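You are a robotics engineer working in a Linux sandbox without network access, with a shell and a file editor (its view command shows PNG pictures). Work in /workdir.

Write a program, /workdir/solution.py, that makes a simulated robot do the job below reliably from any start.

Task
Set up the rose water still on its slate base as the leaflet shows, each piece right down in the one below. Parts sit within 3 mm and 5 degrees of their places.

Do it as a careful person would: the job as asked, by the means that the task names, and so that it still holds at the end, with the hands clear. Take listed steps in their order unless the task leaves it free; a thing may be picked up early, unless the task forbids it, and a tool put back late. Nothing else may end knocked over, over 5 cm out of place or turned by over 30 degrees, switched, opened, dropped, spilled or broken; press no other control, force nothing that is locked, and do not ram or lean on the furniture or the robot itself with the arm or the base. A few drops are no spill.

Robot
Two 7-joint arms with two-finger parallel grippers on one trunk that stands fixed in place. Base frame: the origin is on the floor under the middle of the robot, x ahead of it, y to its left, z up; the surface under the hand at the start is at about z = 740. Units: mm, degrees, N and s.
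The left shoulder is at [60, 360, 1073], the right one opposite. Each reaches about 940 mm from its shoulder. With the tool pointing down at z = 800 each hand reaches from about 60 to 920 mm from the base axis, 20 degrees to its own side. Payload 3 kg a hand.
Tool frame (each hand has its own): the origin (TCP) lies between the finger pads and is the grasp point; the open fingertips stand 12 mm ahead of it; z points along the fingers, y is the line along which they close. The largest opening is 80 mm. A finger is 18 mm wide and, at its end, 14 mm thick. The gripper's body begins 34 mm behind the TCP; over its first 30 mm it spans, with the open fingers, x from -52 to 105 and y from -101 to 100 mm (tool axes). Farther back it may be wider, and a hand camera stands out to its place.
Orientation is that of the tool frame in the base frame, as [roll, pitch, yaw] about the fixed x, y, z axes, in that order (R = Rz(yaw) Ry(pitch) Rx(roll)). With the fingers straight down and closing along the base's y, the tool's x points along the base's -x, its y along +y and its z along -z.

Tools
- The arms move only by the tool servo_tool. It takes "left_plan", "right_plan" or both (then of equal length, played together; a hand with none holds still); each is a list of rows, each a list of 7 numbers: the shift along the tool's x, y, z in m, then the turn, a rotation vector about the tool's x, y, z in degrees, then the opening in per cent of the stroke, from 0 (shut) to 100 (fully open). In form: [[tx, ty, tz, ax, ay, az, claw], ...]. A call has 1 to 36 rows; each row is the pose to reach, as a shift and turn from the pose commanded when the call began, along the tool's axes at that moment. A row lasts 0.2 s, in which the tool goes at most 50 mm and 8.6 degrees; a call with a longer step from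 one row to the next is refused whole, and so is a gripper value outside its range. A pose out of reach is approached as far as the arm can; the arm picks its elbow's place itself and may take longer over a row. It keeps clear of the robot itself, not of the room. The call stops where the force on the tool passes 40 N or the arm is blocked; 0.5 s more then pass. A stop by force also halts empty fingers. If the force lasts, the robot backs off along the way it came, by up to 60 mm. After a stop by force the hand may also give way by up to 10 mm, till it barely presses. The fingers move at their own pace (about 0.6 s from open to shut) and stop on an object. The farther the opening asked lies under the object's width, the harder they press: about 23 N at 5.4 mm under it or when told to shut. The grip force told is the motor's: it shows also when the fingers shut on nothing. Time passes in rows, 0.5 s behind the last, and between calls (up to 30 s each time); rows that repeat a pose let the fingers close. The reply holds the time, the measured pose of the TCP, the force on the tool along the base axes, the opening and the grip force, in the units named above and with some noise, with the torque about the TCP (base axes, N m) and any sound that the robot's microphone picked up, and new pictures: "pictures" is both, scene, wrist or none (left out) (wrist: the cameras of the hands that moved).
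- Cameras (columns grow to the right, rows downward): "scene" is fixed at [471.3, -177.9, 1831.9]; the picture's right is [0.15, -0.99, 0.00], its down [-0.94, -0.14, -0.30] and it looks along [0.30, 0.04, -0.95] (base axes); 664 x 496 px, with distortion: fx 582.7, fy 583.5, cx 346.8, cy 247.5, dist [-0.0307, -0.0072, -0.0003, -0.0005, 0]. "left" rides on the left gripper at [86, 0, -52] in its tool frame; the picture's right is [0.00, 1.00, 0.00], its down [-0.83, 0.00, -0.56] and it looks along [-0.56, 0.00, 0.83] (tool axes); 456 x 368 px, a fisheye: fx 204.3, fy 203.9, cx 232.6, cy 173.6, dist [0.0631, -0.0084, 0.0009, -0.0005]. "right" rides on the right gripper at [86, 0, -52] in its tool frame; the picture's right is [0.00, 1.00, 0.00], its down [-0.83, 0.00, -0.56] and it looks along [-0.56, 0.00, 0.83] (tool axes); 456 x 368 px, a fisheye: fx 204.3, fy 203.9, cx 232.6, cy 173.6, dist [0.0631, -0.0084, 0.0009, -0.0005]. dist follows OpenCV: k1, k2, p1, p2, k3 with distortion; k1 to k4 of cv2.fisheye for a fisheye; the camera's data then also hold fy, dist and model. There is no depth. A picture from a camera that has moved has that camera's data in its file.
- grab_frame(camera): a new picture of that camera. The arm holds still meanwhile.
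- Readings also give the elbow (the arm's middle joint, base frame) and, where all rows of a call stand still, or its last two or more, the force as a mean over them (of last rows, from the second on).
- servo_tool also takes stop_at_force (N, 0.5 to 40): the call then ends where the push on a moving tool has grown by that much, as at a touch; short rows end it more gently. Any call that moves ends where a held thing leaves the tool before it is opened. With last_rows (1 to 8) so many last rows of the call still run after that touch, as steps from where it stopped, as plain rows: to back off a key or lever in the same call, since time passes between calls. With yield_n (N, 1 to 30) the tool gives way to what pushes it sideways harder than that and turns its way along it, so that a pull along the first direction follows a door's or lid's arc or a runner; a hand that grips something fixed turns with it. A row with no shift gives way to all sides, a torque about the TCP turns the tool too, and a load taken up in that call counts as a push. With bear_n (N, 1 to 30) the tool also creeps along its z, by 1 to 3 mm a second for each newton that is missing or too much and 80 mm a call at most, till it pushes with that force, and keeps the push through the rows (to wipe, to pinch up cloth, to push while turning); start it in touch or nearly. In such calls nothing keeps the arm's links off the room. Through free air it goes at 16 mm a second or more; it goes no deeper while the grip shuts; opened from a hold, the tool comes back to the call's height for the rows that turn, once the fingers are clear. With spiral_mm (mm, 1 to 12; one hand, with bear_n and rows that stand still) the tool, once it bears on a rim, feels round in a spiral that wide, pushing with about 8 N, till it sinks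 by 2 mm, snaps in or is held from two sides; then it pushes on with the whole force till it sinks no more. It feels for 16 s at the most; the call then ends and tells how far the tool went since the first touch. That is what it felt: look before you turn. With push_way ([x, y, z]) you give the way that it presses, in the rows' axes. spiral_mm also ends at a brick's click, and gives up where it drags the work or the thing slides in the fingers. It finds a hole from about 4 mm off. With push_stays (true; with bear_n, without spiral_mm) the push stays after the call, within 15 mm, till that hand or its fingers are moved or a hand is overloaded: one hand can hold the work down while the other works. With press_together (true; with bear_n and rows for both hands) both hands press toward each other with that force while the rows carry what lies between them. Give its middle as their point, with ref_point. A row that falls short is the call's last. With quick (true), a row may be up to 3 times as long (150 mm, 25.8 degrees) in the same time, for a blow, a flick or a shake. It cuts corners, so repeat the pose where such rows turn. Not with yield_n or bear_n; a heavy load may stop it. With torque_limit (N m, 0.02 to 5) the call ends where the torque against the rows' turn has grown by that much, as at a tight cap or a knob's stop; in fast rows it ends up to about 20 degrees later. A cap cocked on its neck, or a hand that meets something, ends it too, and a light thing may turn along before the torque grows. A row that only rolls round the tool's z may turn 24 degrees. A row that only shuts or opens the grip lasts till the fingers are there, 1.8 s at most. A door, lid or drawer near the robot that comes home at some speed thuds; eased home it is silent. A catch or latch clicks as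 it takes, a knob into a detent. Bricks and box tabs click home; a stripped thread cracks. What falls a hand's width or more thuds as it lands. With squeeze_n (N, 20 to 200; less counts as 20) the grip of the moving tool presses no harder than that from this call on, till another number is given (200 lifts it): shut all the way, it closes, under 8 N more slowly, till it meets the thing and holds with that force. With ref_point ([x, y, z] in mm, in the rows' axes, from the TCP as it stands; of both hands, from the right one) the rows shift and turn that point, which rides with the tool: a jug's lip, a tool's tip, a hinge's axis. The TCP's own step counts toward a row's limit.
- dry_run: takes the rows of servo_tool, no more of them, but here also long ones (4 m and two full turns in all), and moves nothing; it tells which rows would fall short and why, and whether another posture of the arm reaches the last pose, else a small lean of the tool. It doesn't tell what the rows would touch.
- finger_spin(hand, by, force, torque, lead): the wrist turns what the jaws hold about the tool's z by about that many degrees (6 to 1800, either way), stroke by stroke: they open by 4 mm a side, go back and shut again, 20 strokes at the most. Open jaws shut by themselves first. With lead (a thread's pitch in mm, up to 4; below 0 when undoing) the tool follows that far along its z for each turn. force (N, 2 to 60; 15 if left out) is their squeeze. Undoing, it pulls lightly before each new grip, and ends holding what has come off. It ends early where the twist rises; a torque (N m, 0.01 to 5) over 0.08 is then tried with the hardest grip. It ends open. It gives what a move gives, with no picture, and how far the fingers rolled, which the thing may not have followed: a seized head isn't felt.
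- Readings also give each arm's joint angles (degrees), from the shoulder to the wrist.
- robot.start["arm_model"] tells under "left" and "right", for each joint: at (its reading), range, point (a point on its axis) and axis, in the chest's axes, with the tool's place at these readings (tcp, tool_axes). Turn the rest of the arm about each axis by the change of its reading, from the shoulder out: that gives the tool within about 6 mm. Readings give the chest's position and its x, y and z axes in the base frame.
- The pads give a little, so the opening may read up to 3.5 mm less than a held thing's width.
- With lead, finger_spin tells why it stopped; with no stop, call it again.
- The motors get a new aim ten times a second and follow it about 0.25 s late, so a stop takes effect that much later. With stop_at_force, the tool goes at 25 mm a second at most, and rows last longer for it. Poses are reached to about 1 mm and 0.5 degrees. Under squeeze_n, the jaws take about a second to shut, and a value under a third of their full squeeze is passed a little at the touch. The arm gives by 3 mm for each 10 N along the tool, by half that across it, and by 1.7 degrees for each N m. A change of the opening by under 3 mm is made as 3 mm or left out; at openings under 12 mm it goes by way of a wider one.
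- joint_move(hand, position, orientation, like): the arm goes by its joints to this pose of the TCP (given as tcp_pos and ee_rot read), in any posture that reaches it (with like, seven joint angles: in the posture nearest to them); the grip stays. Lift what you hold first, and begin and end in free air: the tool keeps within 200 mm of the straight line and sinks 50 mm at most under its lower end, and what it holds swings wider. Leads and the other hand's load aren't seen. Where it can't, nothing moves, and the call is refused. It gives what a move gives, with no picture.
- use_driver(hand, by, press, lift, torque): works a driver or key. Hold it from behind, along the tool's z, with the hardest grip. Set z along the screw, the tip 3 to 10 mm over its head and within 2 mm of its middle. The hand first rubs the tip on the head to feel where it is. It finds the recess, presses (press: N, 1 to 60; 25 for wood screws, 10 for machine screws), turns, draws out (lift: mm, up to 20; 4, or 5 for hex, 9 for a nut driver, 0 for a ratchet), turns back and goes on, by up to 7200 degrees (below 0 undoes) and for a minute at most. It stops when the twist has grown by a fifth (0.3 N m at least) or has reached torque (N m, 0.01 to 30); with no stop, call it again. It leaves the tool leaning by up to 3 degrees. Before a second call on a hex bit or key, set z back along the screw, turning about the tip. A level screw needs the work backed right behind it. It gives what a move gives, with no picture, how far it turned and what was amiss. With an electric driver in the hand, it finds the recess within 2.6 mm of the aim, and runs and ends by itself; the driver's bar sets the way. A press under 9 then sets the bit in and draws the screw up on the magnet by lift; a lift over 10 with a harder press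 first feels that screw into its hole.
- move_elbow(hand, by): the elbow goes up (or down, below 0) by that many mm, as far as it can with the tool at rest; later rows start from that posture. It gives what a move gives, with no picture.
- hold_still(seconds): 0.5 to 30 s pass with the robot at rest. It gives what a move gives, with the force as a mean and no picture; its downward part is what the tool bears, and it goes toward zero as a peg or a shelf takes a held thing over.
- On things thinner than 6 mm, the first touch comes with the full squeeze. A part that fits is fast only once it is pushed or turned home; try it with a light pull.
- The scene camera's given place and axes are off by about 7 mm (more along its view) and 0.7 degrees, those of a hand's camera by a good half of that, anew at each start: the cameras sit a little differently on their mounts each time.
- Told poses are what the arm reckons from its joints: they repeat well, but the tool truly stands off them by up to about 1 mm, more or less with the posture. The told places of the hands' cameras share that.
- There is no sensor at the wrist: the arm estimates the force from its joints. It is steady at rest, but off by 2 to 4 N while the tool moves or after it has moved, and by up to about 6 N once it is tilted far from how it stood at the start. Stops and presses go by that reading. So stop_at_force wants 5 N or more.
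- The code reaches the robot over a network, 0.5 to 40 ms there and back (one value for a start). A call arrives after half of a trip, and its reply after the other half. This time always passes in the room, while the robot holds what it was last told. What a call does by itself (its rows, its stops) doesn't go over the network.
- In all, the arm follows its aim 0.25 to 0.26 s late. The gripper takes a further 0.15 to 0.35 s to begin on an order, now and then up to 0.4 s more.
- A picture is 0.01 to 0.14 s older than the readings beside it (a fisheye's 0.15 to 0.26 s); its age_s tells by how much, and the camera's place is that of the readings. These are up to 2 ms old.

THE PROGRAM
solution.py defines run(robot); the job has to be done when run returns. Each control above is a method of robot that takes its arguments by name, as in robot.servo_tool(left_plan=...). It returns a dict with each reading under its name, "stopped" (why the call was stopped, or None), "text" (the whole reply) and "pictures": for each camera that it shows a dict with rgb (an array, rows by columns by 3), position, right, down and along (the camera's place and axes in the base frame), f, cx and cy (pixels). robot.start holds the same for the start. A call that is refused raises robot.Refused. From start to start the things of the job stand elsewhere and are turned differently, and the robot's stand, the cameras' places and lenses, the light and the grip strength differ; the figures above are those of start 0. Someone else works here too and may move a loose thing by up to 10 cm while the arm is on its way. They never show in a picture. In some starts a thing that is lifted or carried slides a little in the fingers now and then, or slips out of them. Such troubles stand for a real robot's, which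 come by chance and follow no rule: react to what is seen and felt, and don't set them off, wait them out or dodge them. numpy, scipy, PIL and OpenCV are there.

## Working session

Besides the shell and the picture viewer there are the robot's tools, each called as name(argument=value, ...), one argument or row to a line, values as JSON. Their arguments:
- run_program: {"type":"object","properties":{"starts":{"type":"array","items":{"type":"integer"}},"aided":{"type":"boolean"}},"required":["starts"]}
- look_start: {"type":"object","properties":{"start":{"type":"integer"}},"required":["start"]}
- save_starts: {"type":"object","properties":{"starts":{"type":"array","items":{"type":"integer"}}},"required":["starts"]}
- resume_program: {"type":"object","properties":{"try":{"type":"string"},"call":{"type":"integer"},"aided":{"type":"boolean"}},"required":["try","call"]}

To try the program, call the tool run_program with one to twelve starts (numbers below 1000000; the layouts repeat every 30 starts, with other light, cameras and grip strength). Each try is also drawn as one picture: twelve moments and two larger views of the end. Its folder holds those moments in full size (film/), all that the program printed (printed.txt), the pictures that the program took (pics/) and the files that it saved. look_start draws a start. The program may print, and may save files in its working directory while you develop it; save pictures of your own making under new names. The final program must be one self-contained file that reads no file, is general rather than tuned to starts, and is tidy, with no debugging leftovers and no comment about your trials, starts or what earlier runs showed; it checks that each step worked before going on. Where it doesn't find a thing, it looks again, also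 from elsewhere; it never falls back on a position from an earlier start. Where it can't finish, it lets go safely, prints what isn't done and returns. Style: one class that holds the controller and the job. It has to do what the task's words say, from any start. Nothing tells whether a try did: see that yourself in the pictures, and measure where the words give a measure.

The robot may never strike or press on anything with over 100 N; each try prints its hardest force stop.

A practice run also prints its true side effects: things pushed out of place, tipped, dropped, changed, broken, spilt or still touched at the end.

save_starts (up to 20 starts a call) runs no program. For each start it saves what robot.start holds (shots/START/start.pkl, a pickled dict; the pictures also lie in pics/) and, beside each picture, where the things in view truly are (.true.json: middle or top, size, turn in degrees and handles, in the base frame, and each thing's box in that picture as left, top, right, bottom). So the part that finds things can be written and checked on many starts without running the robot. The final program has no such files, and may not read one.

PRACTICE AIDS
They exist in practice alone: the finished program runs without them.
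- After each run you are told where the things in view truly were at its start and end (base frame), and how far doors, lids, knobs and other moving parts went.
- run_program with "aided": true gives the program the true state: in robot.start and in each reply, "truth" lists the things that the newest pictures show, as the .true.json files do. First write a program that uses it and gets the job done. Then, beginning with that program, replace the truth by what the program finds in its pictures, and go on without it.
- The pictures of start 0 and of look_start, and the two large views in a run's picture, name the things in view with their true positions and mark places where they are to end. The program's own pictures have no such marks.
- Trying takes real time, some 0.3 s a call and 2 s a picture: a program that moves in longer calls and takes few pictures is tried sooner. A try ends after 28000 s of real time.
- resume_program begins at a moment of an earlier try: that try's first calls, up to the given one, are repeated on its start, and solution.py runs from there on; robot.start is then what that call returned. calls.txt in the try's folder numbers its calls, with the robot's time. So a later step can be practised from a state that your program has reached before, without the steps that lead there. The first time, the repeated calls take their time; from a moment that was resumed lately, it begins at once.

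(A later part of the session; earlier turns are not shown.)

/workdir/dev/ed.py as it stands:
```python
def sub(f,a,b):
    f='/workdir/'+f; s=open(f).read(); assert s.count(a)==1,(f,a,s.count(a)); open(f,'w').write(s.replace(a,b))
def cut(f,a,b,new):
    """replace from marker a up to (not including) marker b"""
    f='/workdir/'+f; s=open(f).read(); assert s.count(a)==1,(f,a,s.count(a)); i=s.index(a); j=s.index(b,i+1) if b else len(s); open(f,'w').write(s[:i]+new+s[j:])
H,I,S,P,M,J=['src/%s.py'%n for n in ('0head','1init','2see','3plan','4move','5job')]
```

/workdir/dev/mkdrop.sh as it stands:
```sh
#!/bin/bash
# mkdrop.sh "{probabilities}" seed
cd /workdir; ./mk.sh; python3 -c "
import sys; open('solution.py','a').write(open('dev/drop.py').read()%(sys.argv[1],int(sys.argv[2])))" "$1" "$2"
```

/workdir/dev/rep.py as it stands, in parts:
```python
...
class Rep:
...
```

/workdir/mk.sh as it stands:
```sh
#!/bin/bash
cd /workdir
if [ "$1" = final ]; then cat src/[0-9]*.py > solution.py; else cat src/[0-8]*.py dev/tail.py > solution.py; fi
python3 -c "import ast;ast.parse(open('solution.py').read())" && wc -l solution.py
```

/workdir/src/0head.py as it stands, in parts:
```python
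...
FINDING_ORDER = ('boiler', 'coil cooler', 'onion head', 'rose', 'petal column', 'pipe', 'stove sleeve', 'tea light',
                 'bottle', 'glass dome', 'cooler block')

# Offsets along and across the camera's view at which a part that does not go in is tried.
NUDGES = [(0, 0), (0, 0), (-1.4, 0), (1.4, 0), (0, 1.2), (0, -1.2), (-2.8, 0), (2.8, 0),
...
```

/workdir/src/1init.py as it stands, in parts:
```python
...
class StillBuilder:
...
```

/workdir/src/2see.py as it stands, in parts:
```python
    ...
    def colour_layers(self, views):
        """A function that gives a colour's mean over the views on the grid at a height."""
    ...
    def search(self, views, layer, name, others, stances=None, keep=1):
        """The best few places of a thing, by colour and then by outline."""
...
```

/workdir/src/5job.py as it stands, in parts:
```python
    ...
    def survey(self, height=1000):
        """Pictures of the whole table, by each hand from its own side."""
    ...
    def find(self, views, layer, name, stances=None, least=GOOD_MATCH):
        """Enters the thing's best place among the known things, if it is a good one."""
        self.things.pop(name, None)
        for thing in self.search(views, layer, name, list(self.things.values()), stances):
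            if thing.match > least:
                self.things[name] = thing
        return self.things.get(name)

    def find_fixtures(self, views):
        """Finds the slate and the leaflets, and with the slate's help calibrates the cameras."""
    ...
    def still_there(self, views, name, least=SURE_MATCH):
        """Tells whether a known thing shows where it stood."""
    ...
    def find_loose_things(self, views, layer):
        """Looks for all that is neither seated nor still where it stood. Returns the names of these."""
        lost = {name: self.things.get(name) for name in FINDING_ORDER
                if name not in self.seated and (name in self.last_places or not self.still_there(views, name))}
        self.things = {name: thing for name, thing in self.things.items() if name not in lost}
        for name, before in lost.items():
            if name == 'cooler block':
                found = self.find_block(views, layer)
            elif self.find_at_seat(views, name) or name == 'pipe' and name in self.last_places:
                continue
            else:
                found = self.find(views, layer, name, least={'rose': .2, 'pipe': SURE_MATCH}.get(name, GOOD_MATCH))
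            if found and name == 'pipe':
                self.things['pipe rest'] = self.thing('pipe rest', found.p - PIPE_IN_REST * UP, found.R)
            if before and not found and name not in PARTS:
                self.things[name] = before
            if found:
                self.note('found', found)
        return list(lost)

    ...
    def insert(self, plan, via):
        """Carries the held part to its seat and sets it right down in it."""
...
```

```bash
cd /workdir; python3 dev/sm.py 028 11 22 19 2| cut -c1-150
```

```text
== 2
115/44  193s !! test drop of the onion head at [760. 224. 881.]
119/45  201s !! truth onion head [876.0, 234.0, 763.0] tilt 122
142/55  237s onion  close  [851.6 236.2 779.7] m0.70 axis [49.7 -3.2 -28.3]
142/55  237s onion  fallen [851.6 236.2 779.7] m0.70 axis [49.7 -3.2 -28.3]
142/55  237s onion  plan   [851.6 236.2 779.7] left lean 13 cost 26.7 yaw 4->-154 [862.0 312.7 778.8]
156/59  277s onion  plan   [862.0 312.7 778.8] left lean 36 cost 17.7 yaw 24->1 [640.0 400.0 740.0]
160/60  287s onion  hover  d[4.9 -8.0 -0.8] r[1.8 1.9 -4.1] m0.74 n191
173/64  315s onion  hover  d[-6.9 1.0 -0.0] r[0.0 -0.0 0.0] m0.22 n161
173/64  315s !! the onion head is not where it was
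259/97  459s pipe   load   d[-1.1 -2.1 2.1] r[-0.1 0.2 -0.2] m0.70 n331
261/97  466s pipe   press  d[-0.0 0.2 2.3] r[-0.1 -0.2 -0.2] m0.46 n81
262/97  468s pipe   press2 d[0.4 0.6 2.2] r[0.0 -0.5 -0.2] m0.46 n81
== 11
 78/29  156s stove  press  d[0.2 0.3 5.0] r[0.4 0.1 -0.0] m0.54 n143
118/44  221s petal  load   d[1.9 -0.6 -2.2] r[-0.4 -1.0 -0.0] m0.57 n187
131/48  244s !! test drop of the onion head at [781. 316. 763.]
137/49  254s !! truth onion head [786.0, 334.0, 770.0] tilt 0
171/62  308s onion  press2 d[0.0 0.1 1.5] r[-0.1 -0.3 0.0] m0.46 n159 NOSTOP
   call 218 stopped in row 4 (right hand): the held thing left the tool; the commanded pose is now the measured one
218/79  389s !! the pipe slipped out of the fingers
245/90  432s pipe   close  [821.9 -211.5 742.2] m0.29 axis [-27.0 16.8 47.7]
245/90  432s pipe   close  [766.3 -223.1 760.0] m0.60 axis [-11.1 -3.2 56.1]
245/90  432s pipe   close  [766.2 -223.1 760.0] m0.60 axis [-11.0 -3.2 56.1]
245/90  432s pipe   fallen [766.2 -223.1 760.0] m0.60 axis [-11.0 -3.2 56.1]
   call 252 stopped in row 6 (right hand): the held thing left the tool; the commanded pose is now the measured one
252/93  449s !! the pipe slipped out of the fingers
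279/104  491s pipe   close  [763.8 -225.1 741.4] m0.62 axis [5.2 12.7 55.6]
279/104  491s pipe   close  [764.0 -225.1 741.3] m0.62 axis [5.0 12.6 55.7]
279/104  491s pipe   close  [764.0 -225.1 741.4] m0.62 axis [5.0 12.7 55.7]
279/104  491s pipe   fallen [764.0 -225.1 741.4] m0.62 axis [5.0 12.7 55.7]
281/105  499s pipe   hover  d[0.1 5.1 0.0] r[0.0 0.0 0.3] m0.67 n190
292/110  519s pipe   load   d[-5.6 -0.5 -1.7] r[-0.2 0.3 0.1] m0.70 n333
295/110  528s pipe   press2 d[0.1 1.3 1.2] r[0.6 -0.3 -0.0] m0.55 n93 NOSTOP
== 19
118/45  205s !! test drop of the onion head at [744. 317. 762.]
124/46  214s !! truth onion head [742.0, 353.0, 770.0] tilt 0
161/61  271s bottle hover  d[2.9 -3.2 0.0] r[-0.0 0.0 0.0] m0.68 n192
169/64  284s !! test drop of the bottle at [756. 130. 815.]
174/65  293s !! truth rose water bottle [824.0, 150.0, 783.0] tilt 90
206/78  338s bottle atseat d[-0.5 -1.1 -4.6] r[-0.6 0.9 0.0] m0.45 n754
213/81  359s bottle close  [687.3 169.8 788.8] m0.29 axis [56.1 -0.7 -11.5]
213/81  359s bottle close  [758.7 137.3 762.8] m0.38 axis [-8.7 -13.8 54.9]
213/81  359s bottle close  [811.8 112.2 787.9] m0.61 axis [17.7 54.2 -5.4]
213/81  359s bottle fallen [811.8 112.2 787.9] m0.61 axis [17.7 54.2 -5.4]
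213/81  359s onion  plan   [876.2 128.5 921.0] left lean 24 cost 11.3 yaw -12->-0 [840.0 320.0 740.0]
226/85  401s petal  plan   [875.6 128.6 875.0] left lean 18 cost 9.7 yaw -12->-12 [680.0 320.0 740.0]
239/89  434s boiler plan   [876.7 128.5 793.0] left lean 18 cost 9.4 yaw -12->-12 [580.0 200.0 740.0]
252/93  466s bottle plan   [811.8 112.2 787.9] left lean -12 cost 28.3 yaw -107->-30 [837.4 438.5 767.2]
259/96  484s bottle grip   d[-0.2 0.0 -0.0] r[-0.0 0.0 0.0] m0.21 n32 at[810.4 111.2 787.8] gap 25.8 79.9 F 25 0
262/97  492s bottle load   d[0.7 0.8 7.7] r[-3.6 -6.2 0.8] m0.53 n33
267/97  504s bottle plan   [837.4 438.5 767.2] left lean 31 cost 14.3 yaw -27->-169 [840.0 480.0 740.0]
276/101  525s bottle load   d[-0.6 -0.1 -8.9] r[-0.1 -0.0 0.0] m0.58 n85
389/143  727s pipe   press2 d[0.7 -0.1 1.6] r[-0.0 0.3 -0.3] m0.51 n103
== 22
 49/19  105s tea li hover  d[4.3 0.5 -0.0] r[0.0 0.0 -0.0] m0.76 n82
104/40  194s petal  hover  d[-3.3 -2.3 -0.0] r[-0.0 -0.0 -0.0] m0.71 n309
106/41  201s petal  low    d[-7.8 1.0 -0.0] r[-0.0 -0.0 -0.0] m0.20 n198
107/41  203s !! the petal column was gone when the fingers came down
132/52  248s petal  close  [738.4 -268.1 785.4] m0.37 axis [-54.2 7.3 -17.0]
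132/52  248s petal  close  [735.8 -290.3 787.9] m0.32 axis [-55.1 5.2 -15.0]
140/55  271s petal  close  [735.8 -290.3 787.9] m0.32 axis [-55.1 5.2 -15.0]
140/55  271s petal  close  [864.9 129.7 782.0] m0.28 axis [-30.9 -44.9 17.6]
140/55  271s petal  close  [845.3 -51.9 782.4] m0.26 axis [-7.2 55.8 -10.7]
140/55  271s !! not found: petal column
180/71  342s onion  hover  d[3.8 -0.0 0.0] r[0.0 -0.0 -0.0] m0.76 n172
186/73  354s !! test drop of the onion head at [718.  11. 885.]
192/74  364s !! truth onion head [837.0, -27.0, 763.0] tilt 122
214/84  398s onion  close  [860.6 -35.3 777.0] m0.58 axis [-45.4 17.9 -30.0]
214/84  398s onion  fallen [860.6 -35.3 777.0] m0.58 axis [-45.4 17.9 -30.0]
214/84  398s coil c plan   [833.3 -120.9 740.0] right lean 6 cost 6.1 yaw 60->48 [840.0 -220.0 740.0]
216/85  417s coil c hover  d[-1.3 -4.1 -0.0] r[0.0 -0.0 0.0] m0.66 n248
227/88  437s petal  plan   [812.3 61.6 875.0] left lean 12 cost 6.6 yaw -12->-12 [780.0 240.0 740.0]
241/92  475s boiler plan   [812.0 62.5 793.0] left lean 6 cost 6.1 yaw -24->-24 [660.0 200.0 740.0]
254/96  506s onion  plan   [860.6 -35.3 777.0] right lean -22 cost 56.7 yaw 164->153 [862.0 -392.7 778.8]
270/100  551s onion  plan   [862.0 -392.7 778.8] right lean 32 cost 23.7 yaw -25->42 [580.0 -80.0 740.0]
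274/101  563s onion  hover  d[1.0 5.2 -0.0] r[-0.4 1.1 1.4] m0.33 n191
274/101  563s !! the onion head is not where it was
299/112  602s onion  close  [867.8 -383.4 776.6] m0.56 axis [-45.8 17.9 -29.4]
299/112  602s onion  fallen [867.8 -383.4 776.6] m0.56 axis [-45.8 17.9 -29.4]
299/112  602s onion  plan   [867.8 -383.4 776.6] right lean 26 cost 22.5 yaw -19->-11 [620.0 -440.0 740.0]
420/157  820s pipe   load   d[-2.6 -1.1 1.5] r[0.3 -0.6 -0.1] m0.71 n330
```

```bash
cd /workdir; grep -n "petal\|found" runs/028_start22/log.txt | cut -c1-150 | head -40
```

```text
2: 35/14   50s boiler found  [789.4 215.1 740.0] m0.68 axis [-0.0 0.0 57.3]
3: 35/14   50s coil c found  [833.3 -120.9 740.0] m0.63 axis [-0.0 0.0 57.3]
4: 35/14   50s onion  found  [586.1 23.3 740.0] m0.64 axis [0.0 0.0 57.3]
5: 35/14   50s rose   found  [648.9 601.5 740.0] m0.44 axis [-0.0 0.0 57.3]
6: 35/14   50s petal  found  [684.6 360.4 740.0] m0.62 axis [-0.0 -0.0 57.3]
7: 35/14   50s pipe   found  [719.6 -265.8 752.0] m0.75 axis [0.0 -0.0 57.3]
8: 35/14   50s stove  found  [658.7 255.8 740.0] m0.61 axis [-0.0 0.0 57.3]
9: 35/14   50s tea li found  [664.2 -103.2 740.0] m0.57 axis [0.0 -0.0 57.3]
10: 35/14   50s bottle found  [745.7 -138.9 740.0] m0.62 axis [0.0 0.0 57.3]
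11: 35/14   50s glass  found  [805.1 555.6 740.0] m0.65 axis [0.0 -0.0 57.3]
12: 35/14   50s cooler found  [629.8 -184.7 740.0] m0.58 axis [-0.0 -0.0 57.3]
41:102/39  191s petal  plan   [684.6 360.4 740.0] left lean 12 cost 0.8 yaw -12->-12 
42:104/40  194s petal  hover  d[-3.3 -2.3 -0.0] r[-0.0 -0.0 -0.0] m0.71 n309
43:106/41  201s petal  low    d[-7.8 1.0 -0.0] r[-0.0 -0.0 -0.0] m0.20 n198
44:107/41  203s !! the petal column was gone when the fingers came down
50:125/49  225s petal  there  d[-0.5 0.7 0.0] r[0.0 0.0 0.0] m0.08 n951
55:125/49  225s rose   found  [591.0 325.1 740.0] m0.47 axis [0.0 -0.0 57.3]
56:132/52  248s petal  close  [738.4 -268.1 785.4] m0.37 axis [-54.2 7.3 -17.0]
57:132/52  248s petal  close  [735.8 -290.3 787.9] m0.32 axis [-55.1 5.2 -15.0]
58:140/55  271s petal  close  [735.8 -290.3 787.9] m0.32 axis [-55.1 5.2 -15.0]
59:140/55  271s petal  close  [864.9 129.7 782.0] m0.28 axis [-30.9 -44.9 17.6]
60:140/55  271s petal  close  [845.3 -51.9 782.4] m0.26 axis [-7.2 55.8 -10.7]
61:140/55  271s !! not found: petal column
71:159/63  304s rose   found  [636.7 589.3 740.0] m0.25 axis [-0.0 0.0 57.3]
72:159/63  304s petal  found  [592.7 320.2 740.0] m0.63 axis [-0.0 0.0 57.3]
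73:159/63  304s petal  plan   [592.7 320.2 740.0] left lean 12 cost 0.8 yaw -12->-12 
74:162/64  311s petal  hover  d[-0.2 -0.7 -0.0] r[-0.0 -0.0 0.0] m0.74 n309
75:164/65  317s petal  low    d[0.2 -1.5 -0.0] r[0.0 -0.0 0.0] m0.62 n171
76:166/66  319s petal  grip   d[0.3 0.4 0.1] r[0.0 -0.0 0.0] m0.59 n155 at[592.8 319.9 740.1] gap 57.6 79.9 F 31 0
77:173/69  330s petal  load   d[0.7 -0.0 0.3] r[0.1 -0.5 -0.0] m0.63 n154
79:175/69  336s petal  press  d[0.2 -0.3 0.2] r[-0.0 -0.5 0.0] m0.59 n155
80:178/70  339s petal  placed d[0.6 0.3 -0.8] r[0.1 -0.8 0.0] m0.76 n291 at[812.6 62.9 874.2]
88:207/81  382s petal  there  d[-1.8 -0.0 0.0] r[0.0 0.0 -0.0] m0.52 n803
95:207/81  382s onion  found  [841.0 -27.7 740.0] m0.42 axis [0.0 0.0 57.3]
96:207/81  382s rose   found  [648.6 609.2 740.0] m0.48 axis [0.0 0.0 57.3]
104:227/88  437s petal  plan   [812.3 61.6 875.0] left lean 12 cost 6.6 yaw -12->-12 [780.0 240.0 740.0]
105:230/89  453s petal  hover  d[-2.7 0.5 -0.0] r[0.0 0.0 -0.0] m0.55 n293
106:232/90  457s petal  low    d[1.7 -0.2 0.0] r[0.0 0.0 -0.0] m0.64 n157
107:234/91  459s petal  grip   d[0.6 0.2 0.1] r[0.0 0.0 -0.0] m0.59 n139 at[810.3 62.3 875.1] gap 57.6 67.5 F 31 0
108:237/92  465s petal  load   d[1.2 -0.1 0.1] r[0.0 -0.5 0.0] m0.70 n169
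```

```bash
cd /workdir; cat dev/rep.py dev/off.py | head -90; grep -h "rose   found" runs/02[1-8]*/log.txt | awk '{print $6,$7,$8,$9,$10}' | sed 's/\[//' | awk '{printf "%d %d %s | ", $1,$2,$4}' | fold -w 200
```

```text
from off import *
class Stop(Exception): pass
def load(d):
    f=open(d+'/rec.pkl','rb'); out=[]
    while True:
        try: out.append(pickle.load(f))
        except EOFError: return out
class Rep:
    class Refused(Exception): pass
    def __init__(s,d,stop=10**9):
        s.rec=load(d); s.start=s.rec[0]; s.n=0; s.stop=stop
    def __getattr__(s,name):
        def call(**kw):
            if s.n>=s.stop or s.n+1>=len(s.rec): raise Stop()
            s.n+=1; nm,k,r=s.rec[s.n]
            if nm!=name: print('diverged at',s.n,nm,name); raise Stop()
            return r
        return call
def state(d,stop):
    """state of the run's own code at a call, moved onto the current class"""
    ns={}; code=open(d+'/solution.py').read(); exec(code[:code.index('import pickle as _pk')],ns)
    r=Rep(d,stop); b=ns['StillBuilder'](r)
    try: b.run()
    except Stop: pass
    s=new()
    for k in ('mount','table_end','seated','reading','opening','shoulder'): setattr(s,k,getattr(b,k))
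    s.things={k:s.thing(t.name,t.p,t.R) for k,t in b.things.items()}
    s.held=b.held
    if s.held: s.held.part=s.things[s.held.part.name]
    s.rec=r.rec
    return s
def rview(s,n):
    nm,kw,g=s.rec[n]; h=kw['camera']
    while n>0 and s.rec[n][0]=='grab_frame': n-=1
    r=s.rec[n][2] if n else s.rec[0]
    return s.make_view(h,g['pictures'][h],(np.array(r[h+'_tcp_pos']),turn('xyz',r[h+'_ee_rot'])),r[h+'_finger_gap'])
import sys,pickle,json,time,glob
import numpy as np, cv2
from scipy.spatial.transform import Rotation as Rot
np.set_printoptions(precision=2,suppress=True,linewidth=170)
src=''.join(open(f).read() for f in sorted(glob.glob('/workdir/src/[0-8]*.py')))
exec(src)
L=json.load(open('/workdir/layouts.json'))
TN={'tea light':'tea light','stove sleeve':'stove sleeve','boiler':'copper boiler','petal column':'petal column','onion head':'onion head','bottle':'rose water bottle','coil cooler':'coil cooler','pipe':'swan neck pipe','slate':'slate base','cooler block':'cooler block','leaflet':'leaflet','glass dome':'glass dome','rose':'rose head','pipe rest':'pipe rest'}
def new():
    return StillBuilder(Record(start=pickle.load(open('/workdir/shots/0/start.pkl','rb'))))
def lv(s,f,h=None):
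    d=pickle.load(open(f,'rb')); r=d['read']; h=h or ('right' if 'right' in f.split('/')[-1] else 'left')
    v=s.make_view(h,d['pic'],(np.array(r[h+'_tcp_pos']),Rot.from_euler('xyz',r[h+'_ee_rot'],degrees=True).as_matrix()),r[h+'_finger_gap']); v.truth=d['truth']; return v
def draw(s,v,things,sc=2,others=None,crop=None):
    im=cv2.resize((255*(v.picture['rgb'][:,:,::-1]/255.)**0.7).astype(np.uint8),None,fx=sc,fy=sc,interpolation=cv2.INTER_CUBIC)
    for t in things:
        for u in s.edges(v,t,things if others is None else others)[1]: cv2.circle(im,tuple(np.int32(np.round((u+.5)*sc-.5))),1 if sc>2.5 else 0,(0,255,0),-1)
    if crop is not None:
        u=np.int32(s.project(v,crop[0])*sc);k=int(crop[1]*sc)
        im=cv2.copyMakeBorder(im,k,k,k,k,0)[u[1]:u[1]+2*k,u[0]:u[0]+2*k]
    return cv2.rotate(im,cv2.ROTATE_180)
def tile(ims,cols):
    h=max(i.shape[0] for i in ims);w=max(i.shape[1] for i in ims)
    M=np.zeros((h*((len(ims)+cols-1)//cols),w*cols,3),np.uint8)
    for k,i in enumerate(ims): M[k//cols*h:k//cols*h+i.shape[0],k%cols*w:k%cols*w+i.shape[1]]=i
    return M

def world(s,k):
    T=L[str(k)];W={}
    for n,tn in TN.items():
        t=T.get(tn)
        if t is None: continue
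        R=turn('z',t['yaw']);p=np.array([*t['centre'][:2],t['foot_top_z'][0]],float)
        if n=='leaflet': p-=96*R[:,1]
        if n=='rose': p[2]=740
        W[n]=s.thing(n,p,np.eye(3) if s.shapes[n].round else R)
    for n,o in RINGS.items(): W[n]=s.thing(n,W['slate'].p+W['slate'].R@o)
    W['pipe rest']=s.thing('pipe rest',W['pipe'].p-[0,0,12],W['pipe'].R)
    sh=T['plate block']['centre'][1]-400 if 'plate block' in T else T['name plate']['centre'][1]-400 if 'name plate' in T else 200
    W.setdefault('glass dome',s.thing('glass dome',[800,455+sh,740]));W.setdefault('rose',s.thing('rose',[650,505+sh,740]))
    s.table_end=max(-680,-775+sh)
    return W
def lean(R): return np.degrees(np.arccos(min(1,-R[2,2])))*(1 if R[2,0]<0 else -1)
658 740 axis | 656 740 axis | 651 740 axis | 650 740 axis | 649 740 axis | 606 740 axis | 509 740 axis | 499 740 axis | 604 740 axis | 599 740 axis | 503 740 axis | 511 740 axis | 499 740 axis | 508 7
40 axis | 509 740 axis | 508 740 axis | 601 740 axis | 685 740 axis | 503 740 axis | 606 740 axis | 607 740 axis | 599 740 axis | 601 740 axis | 605 740 axis | 604 740 axis | 600 740 axis | 602 740 ax
is | 604 740 axis | 593 740 axis | 615 740 axis | 591 740 axis | 608 740 axis | 583 740 axis | 607 740 axis | 597 740 axis | 594 740 axis | 586 740 axis | 603 740 axis | 590 740 axis | 596 740 axis | 
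606 740 axis | 645 740 axis | 650 740 axis | 646 740 axis | 644 740 axis | 647 740 axis | 652 740 axis | 652 740 axis | 644 740 axis | 651 740 axis | 693 740 axis | 680 740 axis | 676 740 axis | 680 7
40 axis | 676 740 axis | 674 740 axis | 681 740 axis | 702 740 axis | 694 740 axis | 697 740 axis | 696 740 axis | 671 740 axis | 673 740 axis | 670 740 axis | 501 740 axis | 502 740 axis | 502 740 ax
is | 501 740 axis | 503 740 axis | 501 740 axis | 499 740 axis | 502 740 axis | 499 740 axis | 502 740 axis | 502 740 axis | 498 740 axis | 502 740 axis | 686 740 axis | 679 740 axis | 685 740 axis | 
681 740 axis | 684 740 axis | 679 740 axis | 685 740 axis | 603 740 axis | 600 740 axis | 594 740 axis | 608 740 axis | 599 740 axis | 603 740 axis | 584 740 axis | 608 740 axis | 606 740 axis | 601 7
40 axis | 682 740 axis | 682 740 axis | 679 740 axis | 680 740 axis | 669 740 axis | 683 740 axis | 680 740 axis | 680 740 axis | 701 740 axis | 685 740 axis | 604 740 axis | 599 740 axis | 600 740 ax
is | 606 740 axis | 601 740 axis | 684 740 axis | 683 740 axis | 682 740 axis | 650 740 axis | 681 740 axis | 601 740 axis | 603 740 axis | 586 740 axis | 514 740 axis | 502 740 axis | 501 740 axis | 
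505 740 axis | 502 740 axis | 510 740 axis | 607 740 axis | 602 740 axis | 591 740 axis | 608 740 axis | 646 740 axis | 649 740 axis | 701 740 axis | 685 740 axis | 679 740 axis | 500 740 axis | 502 7
40 axis | 514 740 axis | 504 740 axis | 501 740 axis | 513 740 axis | 500 740 axis | 501 740 axis | 500 740 axis | 500 740 axis | 502 740 axis | 509 740 axis | 688 740 axis | 608 740 axis | 589 740 ax
is | 605 740 axis | 590 740 axis | 604 740 axis | 605 740 axis | 590 740 axis | 605 740 axis | 589 740 axis | 606 740 axis | 511 740 axis | 500 740 axis | 501 740 axis | 511 740 axis | 683 740 axis | 
682 740 axis | 648 740 axis | 647 740 axis | 699 740 axis | 692 740 axis | 668 740 axis | 682 740 axis | 700 740 axis | 603 740 axis | 504 740 axis | 503 740 axis | 603 740 axis | 590 740 axis | 611 7
40 axis | 501 740 axis | 502 740 axis | 509 740 axis | 683 740 axis | 646 740 axis | 656 740 axis | 601 740 axis | 325 740 axis | 589 740 axis | 609 740 axis | 
```

```bash
cd /workdir/dev; cat > g10.py <<'EOF'
from rep import *
import sys,re
from multiprocessing import Pool
def one(d):
    r=Rep(d,40); s=StillBuilder(r)
    try:
        views=s.find_fixtures(s.survey(1000))
    except (Stop,Setback) as e: return d+' diverged'
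    layer=s.colour_layers(views)
    for n in ('boiler','coil cooler','onion head'): s.find(views,layer,n)
    o=list(s.things.values())
    f=lambda c:' '.join('(%d %d m%.2f c%.2f)'%(*t.p[:2],t.match,t.colour) for t in c)
    return '%s petal %s | rose %s'%(d[14:],f(s.search(views,layer,'petal column',o,keep=2)),f(s.search(views,layer,'rose',o,keep=2)))
ds={}
for d in sorted(glob.glob('/workdir/runs/0[12]*')):
    if int(d[14:17])>=17: ds[d.split('start')[1]]=d
with Pool(2) as p:
    for l in p.imap(one,list(ds.values())): print(l,flush=True)
EOF
OMP_NUM_THREADS=1 timeout 570 python3 g10.py
```

```text
026_start8 petal (909 110 m0.66 c0.37) (782 -284 m0.22 c0.10) | rose (644 608 m0.43 c0.81)
028_start0 petal (639 223 m0.66 c0.62) (655 541 m0.28 c0.49) | rose (656 504 m0.31 c0.76) (636 218 m0.45 c0.11)
027_start14 petal (870 268 m0.63 c0.28) | rose (655 648 m0.39 c0.74)
022_start15 petal (709 193 m0.68 c0.59) | rose (656 599 m0.33 c0.82) (706 185 m0.36 c0.16)
028_start16 petal (676 142 m0.57 c0.55) (666 538 m0.24 c0.49) | rose (660 501 m0.36 c0.82) (675 122 m0.34 c0.13)
022_start17 petal (867 226 m0.60 c0.31) (651 539 m0.25 c0.51) | rose (657 511 m0.32 c0.83)
022_start18 petal (894 131 m0.69 c0.36) (656 541 m0.31 c0.56) | rose (658 509 m0.33 c0.78)
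028_start19 petal (784 252 m0.76 c0.62) | rose (636 683 m0.56 c0.94) (782 248 m0.41 c0.19)
026_start4 petal (911 299 m0.60 c0.31) (561 481 m0.18 c0.13) | rose (660 701 m0.47 c0.94) (643 650 m0.31 c0.12)
021_start20 petal (825 246 m0.74 c0.48) | rose (657 658 m0.50 c0.71)
021_start21 petal (874 260 m0.62 c0.35) (797 -273 m0.24 c0.10) | rose (654 650 m0.35 c0.74)
028_start22 petal (684 360 m0.62 c0.49) | rose (648 601 m0.44 c0.82) (680 353 m0.51 c0.10)
021_start23 petal (837 86 m0.57 c0.36) (668 535 m0.22 c0.50) | rose (662 509 m0.34 c0.83)
021_start24 petal (730 152 m0.67 c0.55) (656 539 m0.29 c0.52) | rose (656 499 m0.34 c0.81) (726 144 m0.41 c0.15)
022_start26 petal (796 228 m0.66 c0.41) (817 280 m0.20 c0.11) | rose (643 601 m0.42 c0.81) (980 -108 m0.19 c0.10)
022_start27 petal (779 317 m0.71 c0.51) | rose (637 685 m0.50 c0.94)
022_start28 petal (811 78 m0.73 c0.44) (655 538 m0.28 c0.55) | rose (656 503 m0.33 c0.80)
022_start29 petal (785 202 m0.67 c0.49) | rose (647 606 m0.45 c0.81) (776 193 m0.40 c0.17)
026_start1 petal (773 248 m0.74 c0.47) | rose (644 607 m0.42 c0.82) (1011 -124 m0.25 c0.11)
026_start10 petal (721 267 m0.71 c0.50) | rose (646 608 m0.44 c0.82) (716 252 m0.38 c0.17)
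028_start2 petal (802 274 m0.74 c0.50) | rose (655 646 m0.36 c0.73)
027_start3 petal (877 171 m0.63 c0.45) | rose (643 699 m0.50 c0.94)
027_start5 petal (726 306 m0.68 c0.61) | rose (644 700 m0.44 c0.94) (721 287 m0.34 c0.21)
026_start6 petal (848 106 m0.59 c0.39) (655 539 m0.24 c0.51) | rose (657 500 m0.29 c0.80)
026_start7 petal (914 205 m0.61 c0.34) | rose (638 688 m0.30 c0.94)
027_start9 petal (629 207 m0.53 c0.59) | rose (643 603 m0.40 c0.80) (628 202 m0.40 c0.20)
027_start12 petal (698 415 m0.64 c0.54) | rose (637 683 m0.52 c0.94) (692 400 m0.25 c0.22)
028_start11 petal (837 167 m0.64 c0.49) | rose (660 603 m0.30 c0.79) (828 160 m0.30 c0.16)
```

```bash
cd /workdir; python3 - <<'EOF'
import sys; sys.path.insert(0,'/workdir/dev')
from ed import *
sub(J,"""        lost = {name: self.things.get(name) for name in FINDING_ORDER
                if name not in self.seated and (name in self.last_places or not self.still_there(views, name))}
""","""        settled = self.seated | (ORNAMENTS & self.things.keys())
        lost = {name: self.things.get(name) for name in FINDING_ORDER
                if name not in settled and (name in self.last_places or not self.still_there(views, name))}
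""")
sub(H,"""                 'bottle', 'glass dome', 'cooler block')
""","""                 'bottle', 'glass dome', 'cooler block')
ORNAMENTS = {'rose', 'glass dome'}
""")
EOF
dev/mkdrop.sh "{'boiler':.7,'petal column':.7}" 5
```

```text
2002 solution.py
```

run_program(
  starts=[1,4,13,17,20,25,27,29],
  aided=true,
)

```text
start 1: the program ran to its end; ended at 327 s after 186 calls; force stops 0; side effects: none; picture: runs/029_start1/film.png
truly, at the start (base frame, mm): slate base middle [756.0, -1.0, 754.0], turned -84.0 degrees; tea light middle [869.0, 221.0, 748.0], turned -127.0 degrees; stove sleeve middle [660.0, 222.0, 762.0], turned 35.0 degrees; copper boiler middle [666.0, 370.0, 786.0], turned -20.0 degrees; petal column middle [773.0, 247.0, 768.0], turned -163.0 degrees; onion head middle [815.0, 383.0, 770.0], turned -60.0 degrees; rose water bottle middle [914.0, -143.0, 782.0], turned -170.0 degrees; coil cooler middle [603.0, -321.0, 792.0], turned -154.0 degrees; swan neck pipe middle [744.0, -235.0, 802.0], turned -87.0 degrees; cooler block middle [630.0, -185.0, 753.0], turned -90.0 degrees; pipe rest middle [744.0, -235.0, 777.0], turned -87.0 degrees; name plate middle [660.0, 500.0, 765.0], turned -90.0 degrees; plate block middle [660.0, 500.0, 750.0], turned -90.0 degrees; rose head middle [651.0, 606.0, 788.0], turned -50.0 degrees; glass dome middle [800.0, 555.0, 822.0], turned -90.0 degrees
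truly, at the end (base frame, mm): slate base middle [756.0, -1.0, 754.0], turned -84.0 degrees; stove sleeve middle [751.0, 53.0, 778.0], turned 36.0 degrees; copper boiler middle [751.0, 53.0, 839.0], turned -20.0 degrees; petal column middle [752.0, 53.0, 903.0], turned -162.0 degrees; onion head middle [752.0, 53.0, 951.0], turned -60.0 degrees; rose water bottle middle [763.0, -66.0, 798.0], turned -160.0 degrees; coil cooler middle [763.0, -66.0, 877.0], turned -154.0 degrees; swan neck pipe middle [757.0, -6.0, 966.0], turned -85.0 degrees; name plate middle [660.0, 500.0, 765.0], turned -90.0 degrees; plate block middle [660.0, 500.0, 750.0], turned -90.0 degrees; rose block middle [650.0, 605.0, 755.0], turned -90.0 degrees; cooler block middle [630.0, -185.0, 753.0], turned -90.0 degrees
The still is set up.

start 4: the program ran to its end; ended at 447 s after 247 calls; force stops 0; side effects: none; picture: runs/029_start4/film.png
truly, at the start (base frame, mm): slate base middle [727.0, 127.0, 754.0], turned -96.0 degrees; tea light middle [877.0, 199.0, 748.0], turned 24.0 degrees; stove sleeve middle [591.0, 233.0, 762.0], turned -45.0 degrees; copper boiler middle [603.0, 345.0, 786.0], turned 79.0 degrees; petal column middle [909.0, 301.0, 768.0], turned 93.0 degrees; onion head middle [777.0, 318.0, 770.0], turned 104.0 degrees; rose water bottle middle [590.0, 41.0, 782.0], turned -25.0 degrees; coil cooler middle [601.0, 135.0, 792.0], turned 3.0 degrees; swan neck pipe middle [776.0, -137.0, 802.0], turned -109.0 degrees; cooler block middle [630.0, -85.0, 753.0], turned -90.0 degrees; pipe rest middle [776.0, -137.0, 777.0], turned -109.0 degrees; name plate middle [660.0, 600.0, 765.0], turned -90.0 degrees; plate block middle [660.0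, 600.0, 750.0], turned -90.0 degrees
truly, at the end (base frame, mm): slate base middle [727.0, 127.0, 754.0], turned -96.0 degrees; stove sleeve middle [733.0, 181.0, 778.0], turned -9.0 degrees; copper boiler middle [732.0, 181.0, 839.0], turned 78.0 degrees; petal column middle [732.0, 181.0, 903.0], turned 83.0 degrees; onion head middle [732.0, 181.0, 951.0], turned 104.0 degrees; rose water bottle middle [721.0, 63.0, 798.0], turned -25.0 degrees; coil cooler middle [721.0, 63.0, 877.0], turned -33.0 degrees; swan neck pipe middle [727.0, 121.0, 966.0], turned -95.0 degrees; rose head middle [651.0, 706.0, 788.0], turned -50.0 degrees; name plate middle [660.0, 600.0, 765.0], turned -90.0 degrees; plate block middle [660.0, 600.0, 750.0], turned -90.0 degrees; rose block middle [650.0, 705.0, 755.0], turned -90.0 degrees
Setback: test drop of the petal column at [878. 370. 762.].
Setback: test drop of the boiler at [700. 285. 799.].
The still is set up.

start 13: the program ran to its end; ended at 483 s after 268 calls; force stops 0; side effects: none; picture: runs/029_start13/film.png
truly, at the start (base frame, mm): slate base middle [783.0, 122.0, 754.0], turned -89.0 degrees; tea light middle [653.0, 361.0, 748.0], turned -85.0 degrees; stove sleeve middle [640.0, 221.0, 762.0], turned 154.0 degrees; copper boiler middle [653.0, 488.0, 786.0], turned -88.0 degrees; petal column middle [939.0, 215.0, 768.0], turned 28.0 degrees; onion head middle [740.0, 343.0, 770.0], turned -54.0 degrees; rose water bottle middle [698.0, -191.0, 782.0], turned -9.0 degrees; coil cooler middle [630.0, 114.0, 792.0], turned -59.0 degrees; swan neck pipe middle [785.0, -137.0, 802.0], turned -86.0 degrees; cooler block middle [630.0, -85.0, 753.0], turned -90.0 degrees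; pipe rest middle [785.0, -136.0, 777.0], turned -86.0 degrees
truly, at the end (base frame, mm): slate base middle [783.0, 122.0, 754.0], turned -89.0 degrees; stove sleeve middle [781.0, 178.0, 778.0], turned 154.0 degrees; copper boiler middle [780.0, 178.0, 839.0], turned -90.0 degrees; petal column middle [781.0, 177.0, 903.0], turned -12.0 degrees; onion head middle [782.0, 177.0, 951.0], turned -54.0 degrees; rose water bottle middle [784.0, 58.0, 798.0], turned 15.0 degrees; coil cooler middle [784.0, 58.0, 877.0], turned -71.0 degrees; swan neck pipe middle [783.0, 117.0, 966.0], turned -89.0 degrees; rose head middle [651.0, 706.0, 788.0], turned -50.0 degrees; name plate middle [660.0, 600.0, 765.0], turned -90.0 degrees; plate block middle [660.0, 600.0, 750.0], turned -90.0 degrees; rose block middle [650.0, 705.0, 755.0], turned -90.0 degrees
Setback: test drop of the petal column at [891. 160. 777.].
Setback: test drop of the boiler at [639. 352. 762.].
The still is set up.

start 17: the program ran to its end; ended at 666 s after 360 calls; force stops 1, the hardest at 40 N; side effects: none; picture: runs/029_start17/film.png
truly, at the start (base frame, mm): slate base middle [778.0, -83.0, 754.0], turned -83.0 degrees; tea light middle [586.0, -11.0, 748.0], turned -109.0 degrees; stove sleeve middle [632.0, 71.0, 762.0], turned 143.0 degrees; copper boiler middle [667.0, 195.0, 786.0], turned -20.0 degrees; petal column middle [868.0, 226.0, 768.0], turned 90.0 degrees; onion head middle [862.0, 140.0, 770.0], turned 146.0 degrees; rose water bottle middle [623.0, -217.0, 782.0], turned -76.0 degrees; coil cooler middle [645.0, -319.0, 802.0], turned -89.0 degrees; swan neck pipe middle [806.0, -357.0, 802.0], turned -101.0 degrees; cooler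 block middle [645.0, -319.0, 753.0], turned -89.0 degrees; name plate middle [660.0, 400.0, 765.0], turned -90.0 degrees; pipe rest middle [806.0, -356.0, 777.0], turned -101.0 degrees; plate block middle [660.0, 400.0, 750.0], turned -90.0 degrees
truly, at the end (base frame, mm): slate base middle [778.0, -83.0, 754.0], turned -83.0 degrees; stove sleeve middle [771.0, -29.0, 778.0], turned 143.0 degrees; copper boiler middle [771.0, -29.0, 839.0], turned -20.0 degrees; petal column middle [770.0, -29.0, 903.0], turned -134.0 degrees; onion head middle [770.0, -29.0, 951.0], turned 144.0 degrees; rose water bottle middle [785.0, -148.0, 798.0], turned 20.0 degrees; coil cooler middle [785.0, -149.0, 877.0], turned -90.0 degrees; swan neck pipe middle [778.0, -89.0, 966.0], turned -83.0 degrees; rose head middle [651.0, 506.0, 788.0], turned -50.0 degrees; cooler block middle [645.0, -319.0, 753.0], turned -89.0 degrees; rose block middle [650.0, 505.0, 755.0], turned -90.0 degrees; name plate middle [660.0, 400.0, 765.0], turned -90.0 degrees; plate block middle [660.0, 400.0, 750.0], turned -90.0 degrees
Setback: test drop of the boiler at [772.  56. 825.].
Setback: test drop of the petal column at [694. 109. 762.].
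Setback: the pipe slipped out of the fingers.
The still is set up.

start 20: the program ran to its end; ended at 472 s after 253 calls; force stops 0; side effects: none; picture: runs/029_start20/film.png
truly, at the start (base frame, mm): slate base middle [752.0, 53.0, 754.0], turned 92.0 degrees; tea light middle [590.0, 118.0, 748.0], turned 31.0 degrees; stove sleeve middle [596.0, 212.0, 762.0], turned -101.0 degrees; copper boiler middle [657.0, 333.0, 786.0], turned 151.0 degrees; petal column middle [825.0, 244.0, 768.0], turned 117.0 degrees; onion head middle [819.0, 366.0, 770.0], turned -170.0 degrees; rose water bottle middle [629.0, -43.0, 782.0], turned -33.0 degrees; coil cooler middle [912.0, -141.0, 792.0], turned 38.0 degrees; swan neck pipe middle [768.0, -229.0, 802.0], turned -79.0 degrees; pipe rest middle [768.0, -228.0, 777.0], turned -79.0 degrees; cooler block middle [630.0, -135.0, 753.0], turned -90.0 degrees; name plate middle [660.0, 550.0, 765.0], turned -90.0 degrees; plate block middle [660.0, 550.0, 750.0], turned -90.0 degrees
truly, at the end (base frame, mm): slate base middle [752.0, 53.0, 754.0], turned 92.0 degrees; stove sleeve middle [755.0, -2.0, 778.0], turned -101.0 degrees; copper boiler middle [755.0, -2.0, 839.0], turned 152.0 degrees; petal column middle [755.0, -2.0, 903.0], turned 32.0 degrees; onion head middle [754.0, -2.0, 951.0], turned -174.0 degrees; rose water bottle middle [751.0, 118.0, 798.0], turned -58.0 degrees; coil cooler middle [750.0, 118.0, 877.0], turned 2.0 degrees; swan neck pipe middle [753.0, 58.0, 966.0], turned 92.0 degrees; name plate middle [660.0, 550.0, 765.0], turned -90.0 degrees; plate block middle [660.0, 550.0, 750.0], turned -90.0 degrees; rose block middle [650.0, 655.0, 755.0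], turned -90.0 degrees; cooler block middle [630.0, -135.0, 753.0], turned -90.0 degrees
Setback: test drop of the boiler at [637.  85. 778.].
Setback: test drop of the petal column at [732. 148. 795.].
The still is set up.

start 25: the program ran to its end; ended at 383 s after 218 calls; force stops 0; side effects: none; picture: runs/029_start25/film.png
truly, at the start (base frame, mm): slate base middle [712.0, 5.0, 754.0], turned -86.0 degrees; tea light middle [829.0, 161.0, 748.0], turned 145.0 degrees; stove sleeve middle [821.0, 404.0, 762.0], turned 162.0 degrees; copper boiler middle [625.0, 323.0, 786.0], turned 65.0 degrees; petal column middle [578.0, 18.0, 768.0], turned -162.0 degrees; onion head middle [747.0, 262.0, 770.0], turned -80.0 degrees; rose water bottle middle [632.0, -275.0, 782.0], turned -164.0 degrees; coil cooler middle [609.0, -178.0, 802.0], turned -91.0 degrees; swan neck pipe middle [764.0, -273.0, 802.0], turned -93.0 degrees; rose head middle [651.0, 606.0, 788.0], turned -50.0 degrees; cooler block middle [609.0, -178.0, 753.0], turned -91.0 degrees; rose block middle [650.0, 605.0, 755.0], turned -90.0 degrees; name plate middle [660.0, 500.0, 765.0], turned -90.0 degrees; plate block middle [660.0, 500.0, 750.0], turned -90.0 degrees; pipe rest middle [764.0, -273.0, 777.0], turned -93.0 degrees; marble plinth middle [770.0, 745.0, 767.0], turned -90.0 degrees
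truly, at the end (base frame, mm): slate base middle [712.0, 5.0, 754.0], turned -86.0 degrees; stove sleeve middle [708.0, 59.0, 778.0], turned 163.0 degrees; copper boiler middle [708.0, 58.0, 839.0], turned 64.0 degrees; petal column middle [708.0, 59.0, 903.0], turned -162.0 degrees; onion head middle [708.0, 60.0, 951.0], turned -79.0 degrees; rose water bottle middle [716.0, -60.0, 798.0], turned -163.0 degrees; coil cooler middle [716.0, -60.0, 877.0], turned -91.0 degrees; swan neck pipe middle [712.0, 0.0, 966.0], turned -86.0 degrees; rose head middle [651.0, 606.0, 788.0], turned -50.0 degrees; name plate middle [660.0, 500.0, 765.0], turned -90.0 degrees; plate block middle [660.0, 500.0, 750.0], turned -90.0 degrees; rose block middle [650.0, 605.0, 755.0], turned -90.0 degrees; cooler block middle [610.0, -178.0, 753.0], turned -92.0 degrees
Setback: the tea light was gone when the fingers came down.
The still is set up.

start 27: the program ran to its end; ended at 558 s after 308 calls; force stops 0; side effects: none; picture: runs/029_start27/film.png
truly, at the start (base frame, mm): slate base middle [748.0, 98.0, 754.0], turned 91.0 degrees; tea light middle [608.0, 167.0, 748.0], turned 140.0 degrees; stove sleeve middle [599.0, 256.0, 762.0], turned 167.0 degrees; copper boiler middle [644.0, 401.0, 786.0], turned -162.0 degrees; petal column middle [778.0, 317.0, 768.0], turned 106.0 degrees; onion head middle [912.0, 383.0, 770.0], turned -42.0 degrees; rose water bottle middle [847.0, -92.0, 782.0], turned -16.0 degrees; coil cooler middle [660.0, -153.0, 802.0], turned -70.0 degrees; swan neck pipe middle [750.0, -135.0, 802.0], turned -90.0 degrees; cooler block middle [660.0, -153.0, 753.0], turned -70.0 degrees; pipe rest middle [750.0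, -135.0, 777.0], turned -90.0 degrees; name plate middle [660.0, 600.0, 765.0], turned -90.0 degrees; plate block middle [660.0, 600.0, 750.0], turned -90.0 degrees
truly, at the end (base frame, mm): slate base middle [748.0, 98.0, 754.0], turned 91.0 degrees; stove sleeve middle [749.0, 44.0, 778.0], turned 167.0 degrees; copper boiler middle [750.0, 44.0, 839.0], turned -162.0 degrees; petal column middle [749.0, 44.0, 903.0], turned 166.0 degrees; onion head middle [750.0, 44.0, 951.0], turned -67.0 degrees; rose water bottle middle [748.0, 163.0, 798.0], turned -16.0 degrees; coil cooler middle [748.0, 164.0, 877.0], turned -94.0 degrees; swan neck pipe middle [748.0, 105.0, 966.0], turned 91.0 degrees; name plate middle [660.0, 600.0, 765.0], turned -90.0 degrees; plate block middle [660.0, 600.0, 750.0], turned -90.0 degrees; rose block middle [650.0, 705.0, 755.0], turned -90.0 degrees
Setback: the hand met something on its way down to the tea light.
Setback: test drop of the petal column at [722. 206. 790.].
Setback: the petal column is not where it was.
The still is set up.

start 29: the program ran to its end; ended at 414 s after 246 calls; force stops 0; side effects: none; picture: runs/029_start29/film.png
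truly, at the start (base frame, mm): slate base middle [765.0, 13.0, 754.0], turned -92.0 degrees; tea light middle [671.0, -285.0, 748.0], turned -120.0 degrees; stove sleeve middle [625.0, 99.0, 762.0], turned -45.0 degrees; copper boiler middle [620.0, 302.0, 786.0], turned 37.0 degrees; petal column middle [784.0, 204.0, 768.0], turned 5.0 degrees; onion head middle [790.0, 336.0, 770.0], turned -128.0 degrees; rose water bottle middle [588.0, 14.0, 782.0], turned 92.0 degrees; coil cooler middle [828.0, -260.0, 792.0], turned 62.0 degrees; swan neck pipe middle [750.0, -235.0, 802.0], turned -90.0 degrees; cooler block middle [630.0, -185.0, 753.0], turned -90.0 degrees; pipe rest middle [750.0, -235.0, 777.0], turned -90.0 degrees; name plate middle [660.0, 500.0, 765.0], turned -90.0 degrees; plate block middle [660.0, 500.0, 750.0], turned -90.0 degrees; rose head middle [651.0, 606.0, 788.0], turned -50.0 degrees; glass dome middle [800.0, 555.0, 822.0], turned -90.0 degrees; rose block middle [650.0, 605.0, 755.0], turned -90.0 degrees
truly, at the end (base frame, mm): slate base middle [765.0, 13.0, 754.0], turned -92.0 degrees; stove sleeve middle [767.0, 67.0, 778.0], turned -45.0 degrees; copper boiler middle [767.0, 66.0, 839.0], turned 45.0 degrees; petal column middle [768.0, 66.0, 903.0], turned 4.0 degrees; onion head middle [768.0, 67.0, 951.0], turned -127.0 degrees; rose water bottle middle [764.0, -52.0, 798.0], turned 92.0 degrees; coil cooler middle [763.0, -52.0, 877.0], turned 97.0 degrees; swan neck pipe middle [766.0, 7.0, 966.0], turned -92.0 degrees; rose head middle [651.0, 606.0, 788.0], turned -50.0 degrees; name plate middle [660.0, 500.0, 765.0], turned -90.0 degrees; plate block middle [660.0, 500.0, 750.0], turned -90.0 degrees; rose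 block middle [650.0, 605.0, 755.0], turned -90.0 degrees; cooler block middle [630.0, -185.0, 753.0], turned -90.0 degrees
Setback: test drop of the boiler at [670. 159. 778.].
Setback: test drop of the petal column at [747. 183. 830.].
The still is set up.
```

```bash
cd /workdir; python3 dev/sm.py 029 17 27 | cut -c1-200; ls runs/029_start17 runs/029_start17/film | head -40
```

```text
== 17
 83/31  143s !! test drop of the boiler at [772.  56. 825.]
 87/32  151s !! truth copper boiler [756.0, 93.0, 786.0] tilt 0
130/49  216s !! test drop of the petal column at [694. 109. 762.]
136/50  227s !! truth petal column [759.0, 183.0, 770.0] tilt 90
160/60  265s petal  close  [740.1 162.7 767.4] m0.45 axis [39.0 41.9 0.9]
168/63  282s petal  close  [740.1 162.7 767.4] m0.45 axis [39.0 41.9 0.9]
168/63  282s petal  close  [741.7 163.3 767.8] m0.56 axis [38.7 42.2 1.3]
168/63  282s petal  fallen [741.7 163.3 767.8] m0.56 axis [38.7 42.2 1.3]
168/63  282s petal  plan   [741.7 163.3 767.8] left lean 20 cost 18.4 yaw -136->-23 [580.0 180.0 740.0]
   call 182 stopped in row 1 (left hand): the force on the tool passed its limit at 40 N (the readings are from after the stop); the commanded pose is
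189/68  337s petal  hover  d[-5.3 3.0 -0.0] r[0.0 -0.0 0.0] m0.58 n297
   call 271 stopped in row 4 (right hand): the held thing left the tool; the commanded pose is now the measured one
271/98  478s !! the pipe slipped out of the fingers
298/109  520s pipe   close  [877.3 -527.4 788.3] m0.30 axis [31.0 48.1 3.1]
298/109  520s pipe   close  [823.6 -373.3 725.0] m0.10 axis [13.6 14.0 53.9]
298/109  520s pipe   close  [873.6 -408.7 735.8] m0.25 axis [-9.7 40.5 39.3]
298/109  520s pipe   fallen [938.4 -375.7 743.8] m0.77 axis [-47.6 31.9 0.0]
298/109  520s pipe   plan   [938.4 -375.7 743.8] right lean 20 cost 41.0 yaw -32->-27 [622.7 -164.7 743.8]
== 27
 34/14   50s bottle plan   [848.7 -93.5 740.0] right lean -18 cost 8.7 yaw 204->205 [580.0 -20.0 740.0]
 59/19  121s !! the hand met something on its way down to the tea light
141/50  258s !! test drop of the petal column at [722. 206. 790.]
145/51  266s !! truth petal column [717.0, 290.0, 770.0] tilt 90
168/61  302s petal  close  [719.0 261.8 770.1] m0.59 axis [-0.8 57.3 1.0]
168/61  302s petal  fallen [719.0 261.8 770.1] m0.59 axis [-0.8 57.3 1.0]
168/61  302s petal  plan   [719.0 261.8 770.1] left lean 17 cost 16.0 yaw -89->-1 [640.0 340.0 740.0]
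185/66  346s petal  hover  d[-9.1 0.4 -0.0] r[-0.0 -0.0 0.0] m0.29 n300
185/66  346s !! the petal column is not where it was
260/94  467s bottle press  d[-0.3 -0.5 9.7] r[0.0 0.4 -0.0] m0.54 n133
261/94  471s bottle press2 d[-0.1 -0.2 1.0] r[-0.1 0.4 0.0] m0.54 n133
runs/029_start17:
calls.txt
film
film.png
log.txt
pics
printed.txt
rec.pkl
solution.py
world.pkl

runs/029_start17/film:
00_0s.png
01_26s.png
02_61s.png
03_95s.png
04_123s.png
05_157s.png
06_198s.png
07_253s.png
08_332s.png
09_445s.png
10_563s.png
11_666s.png
```

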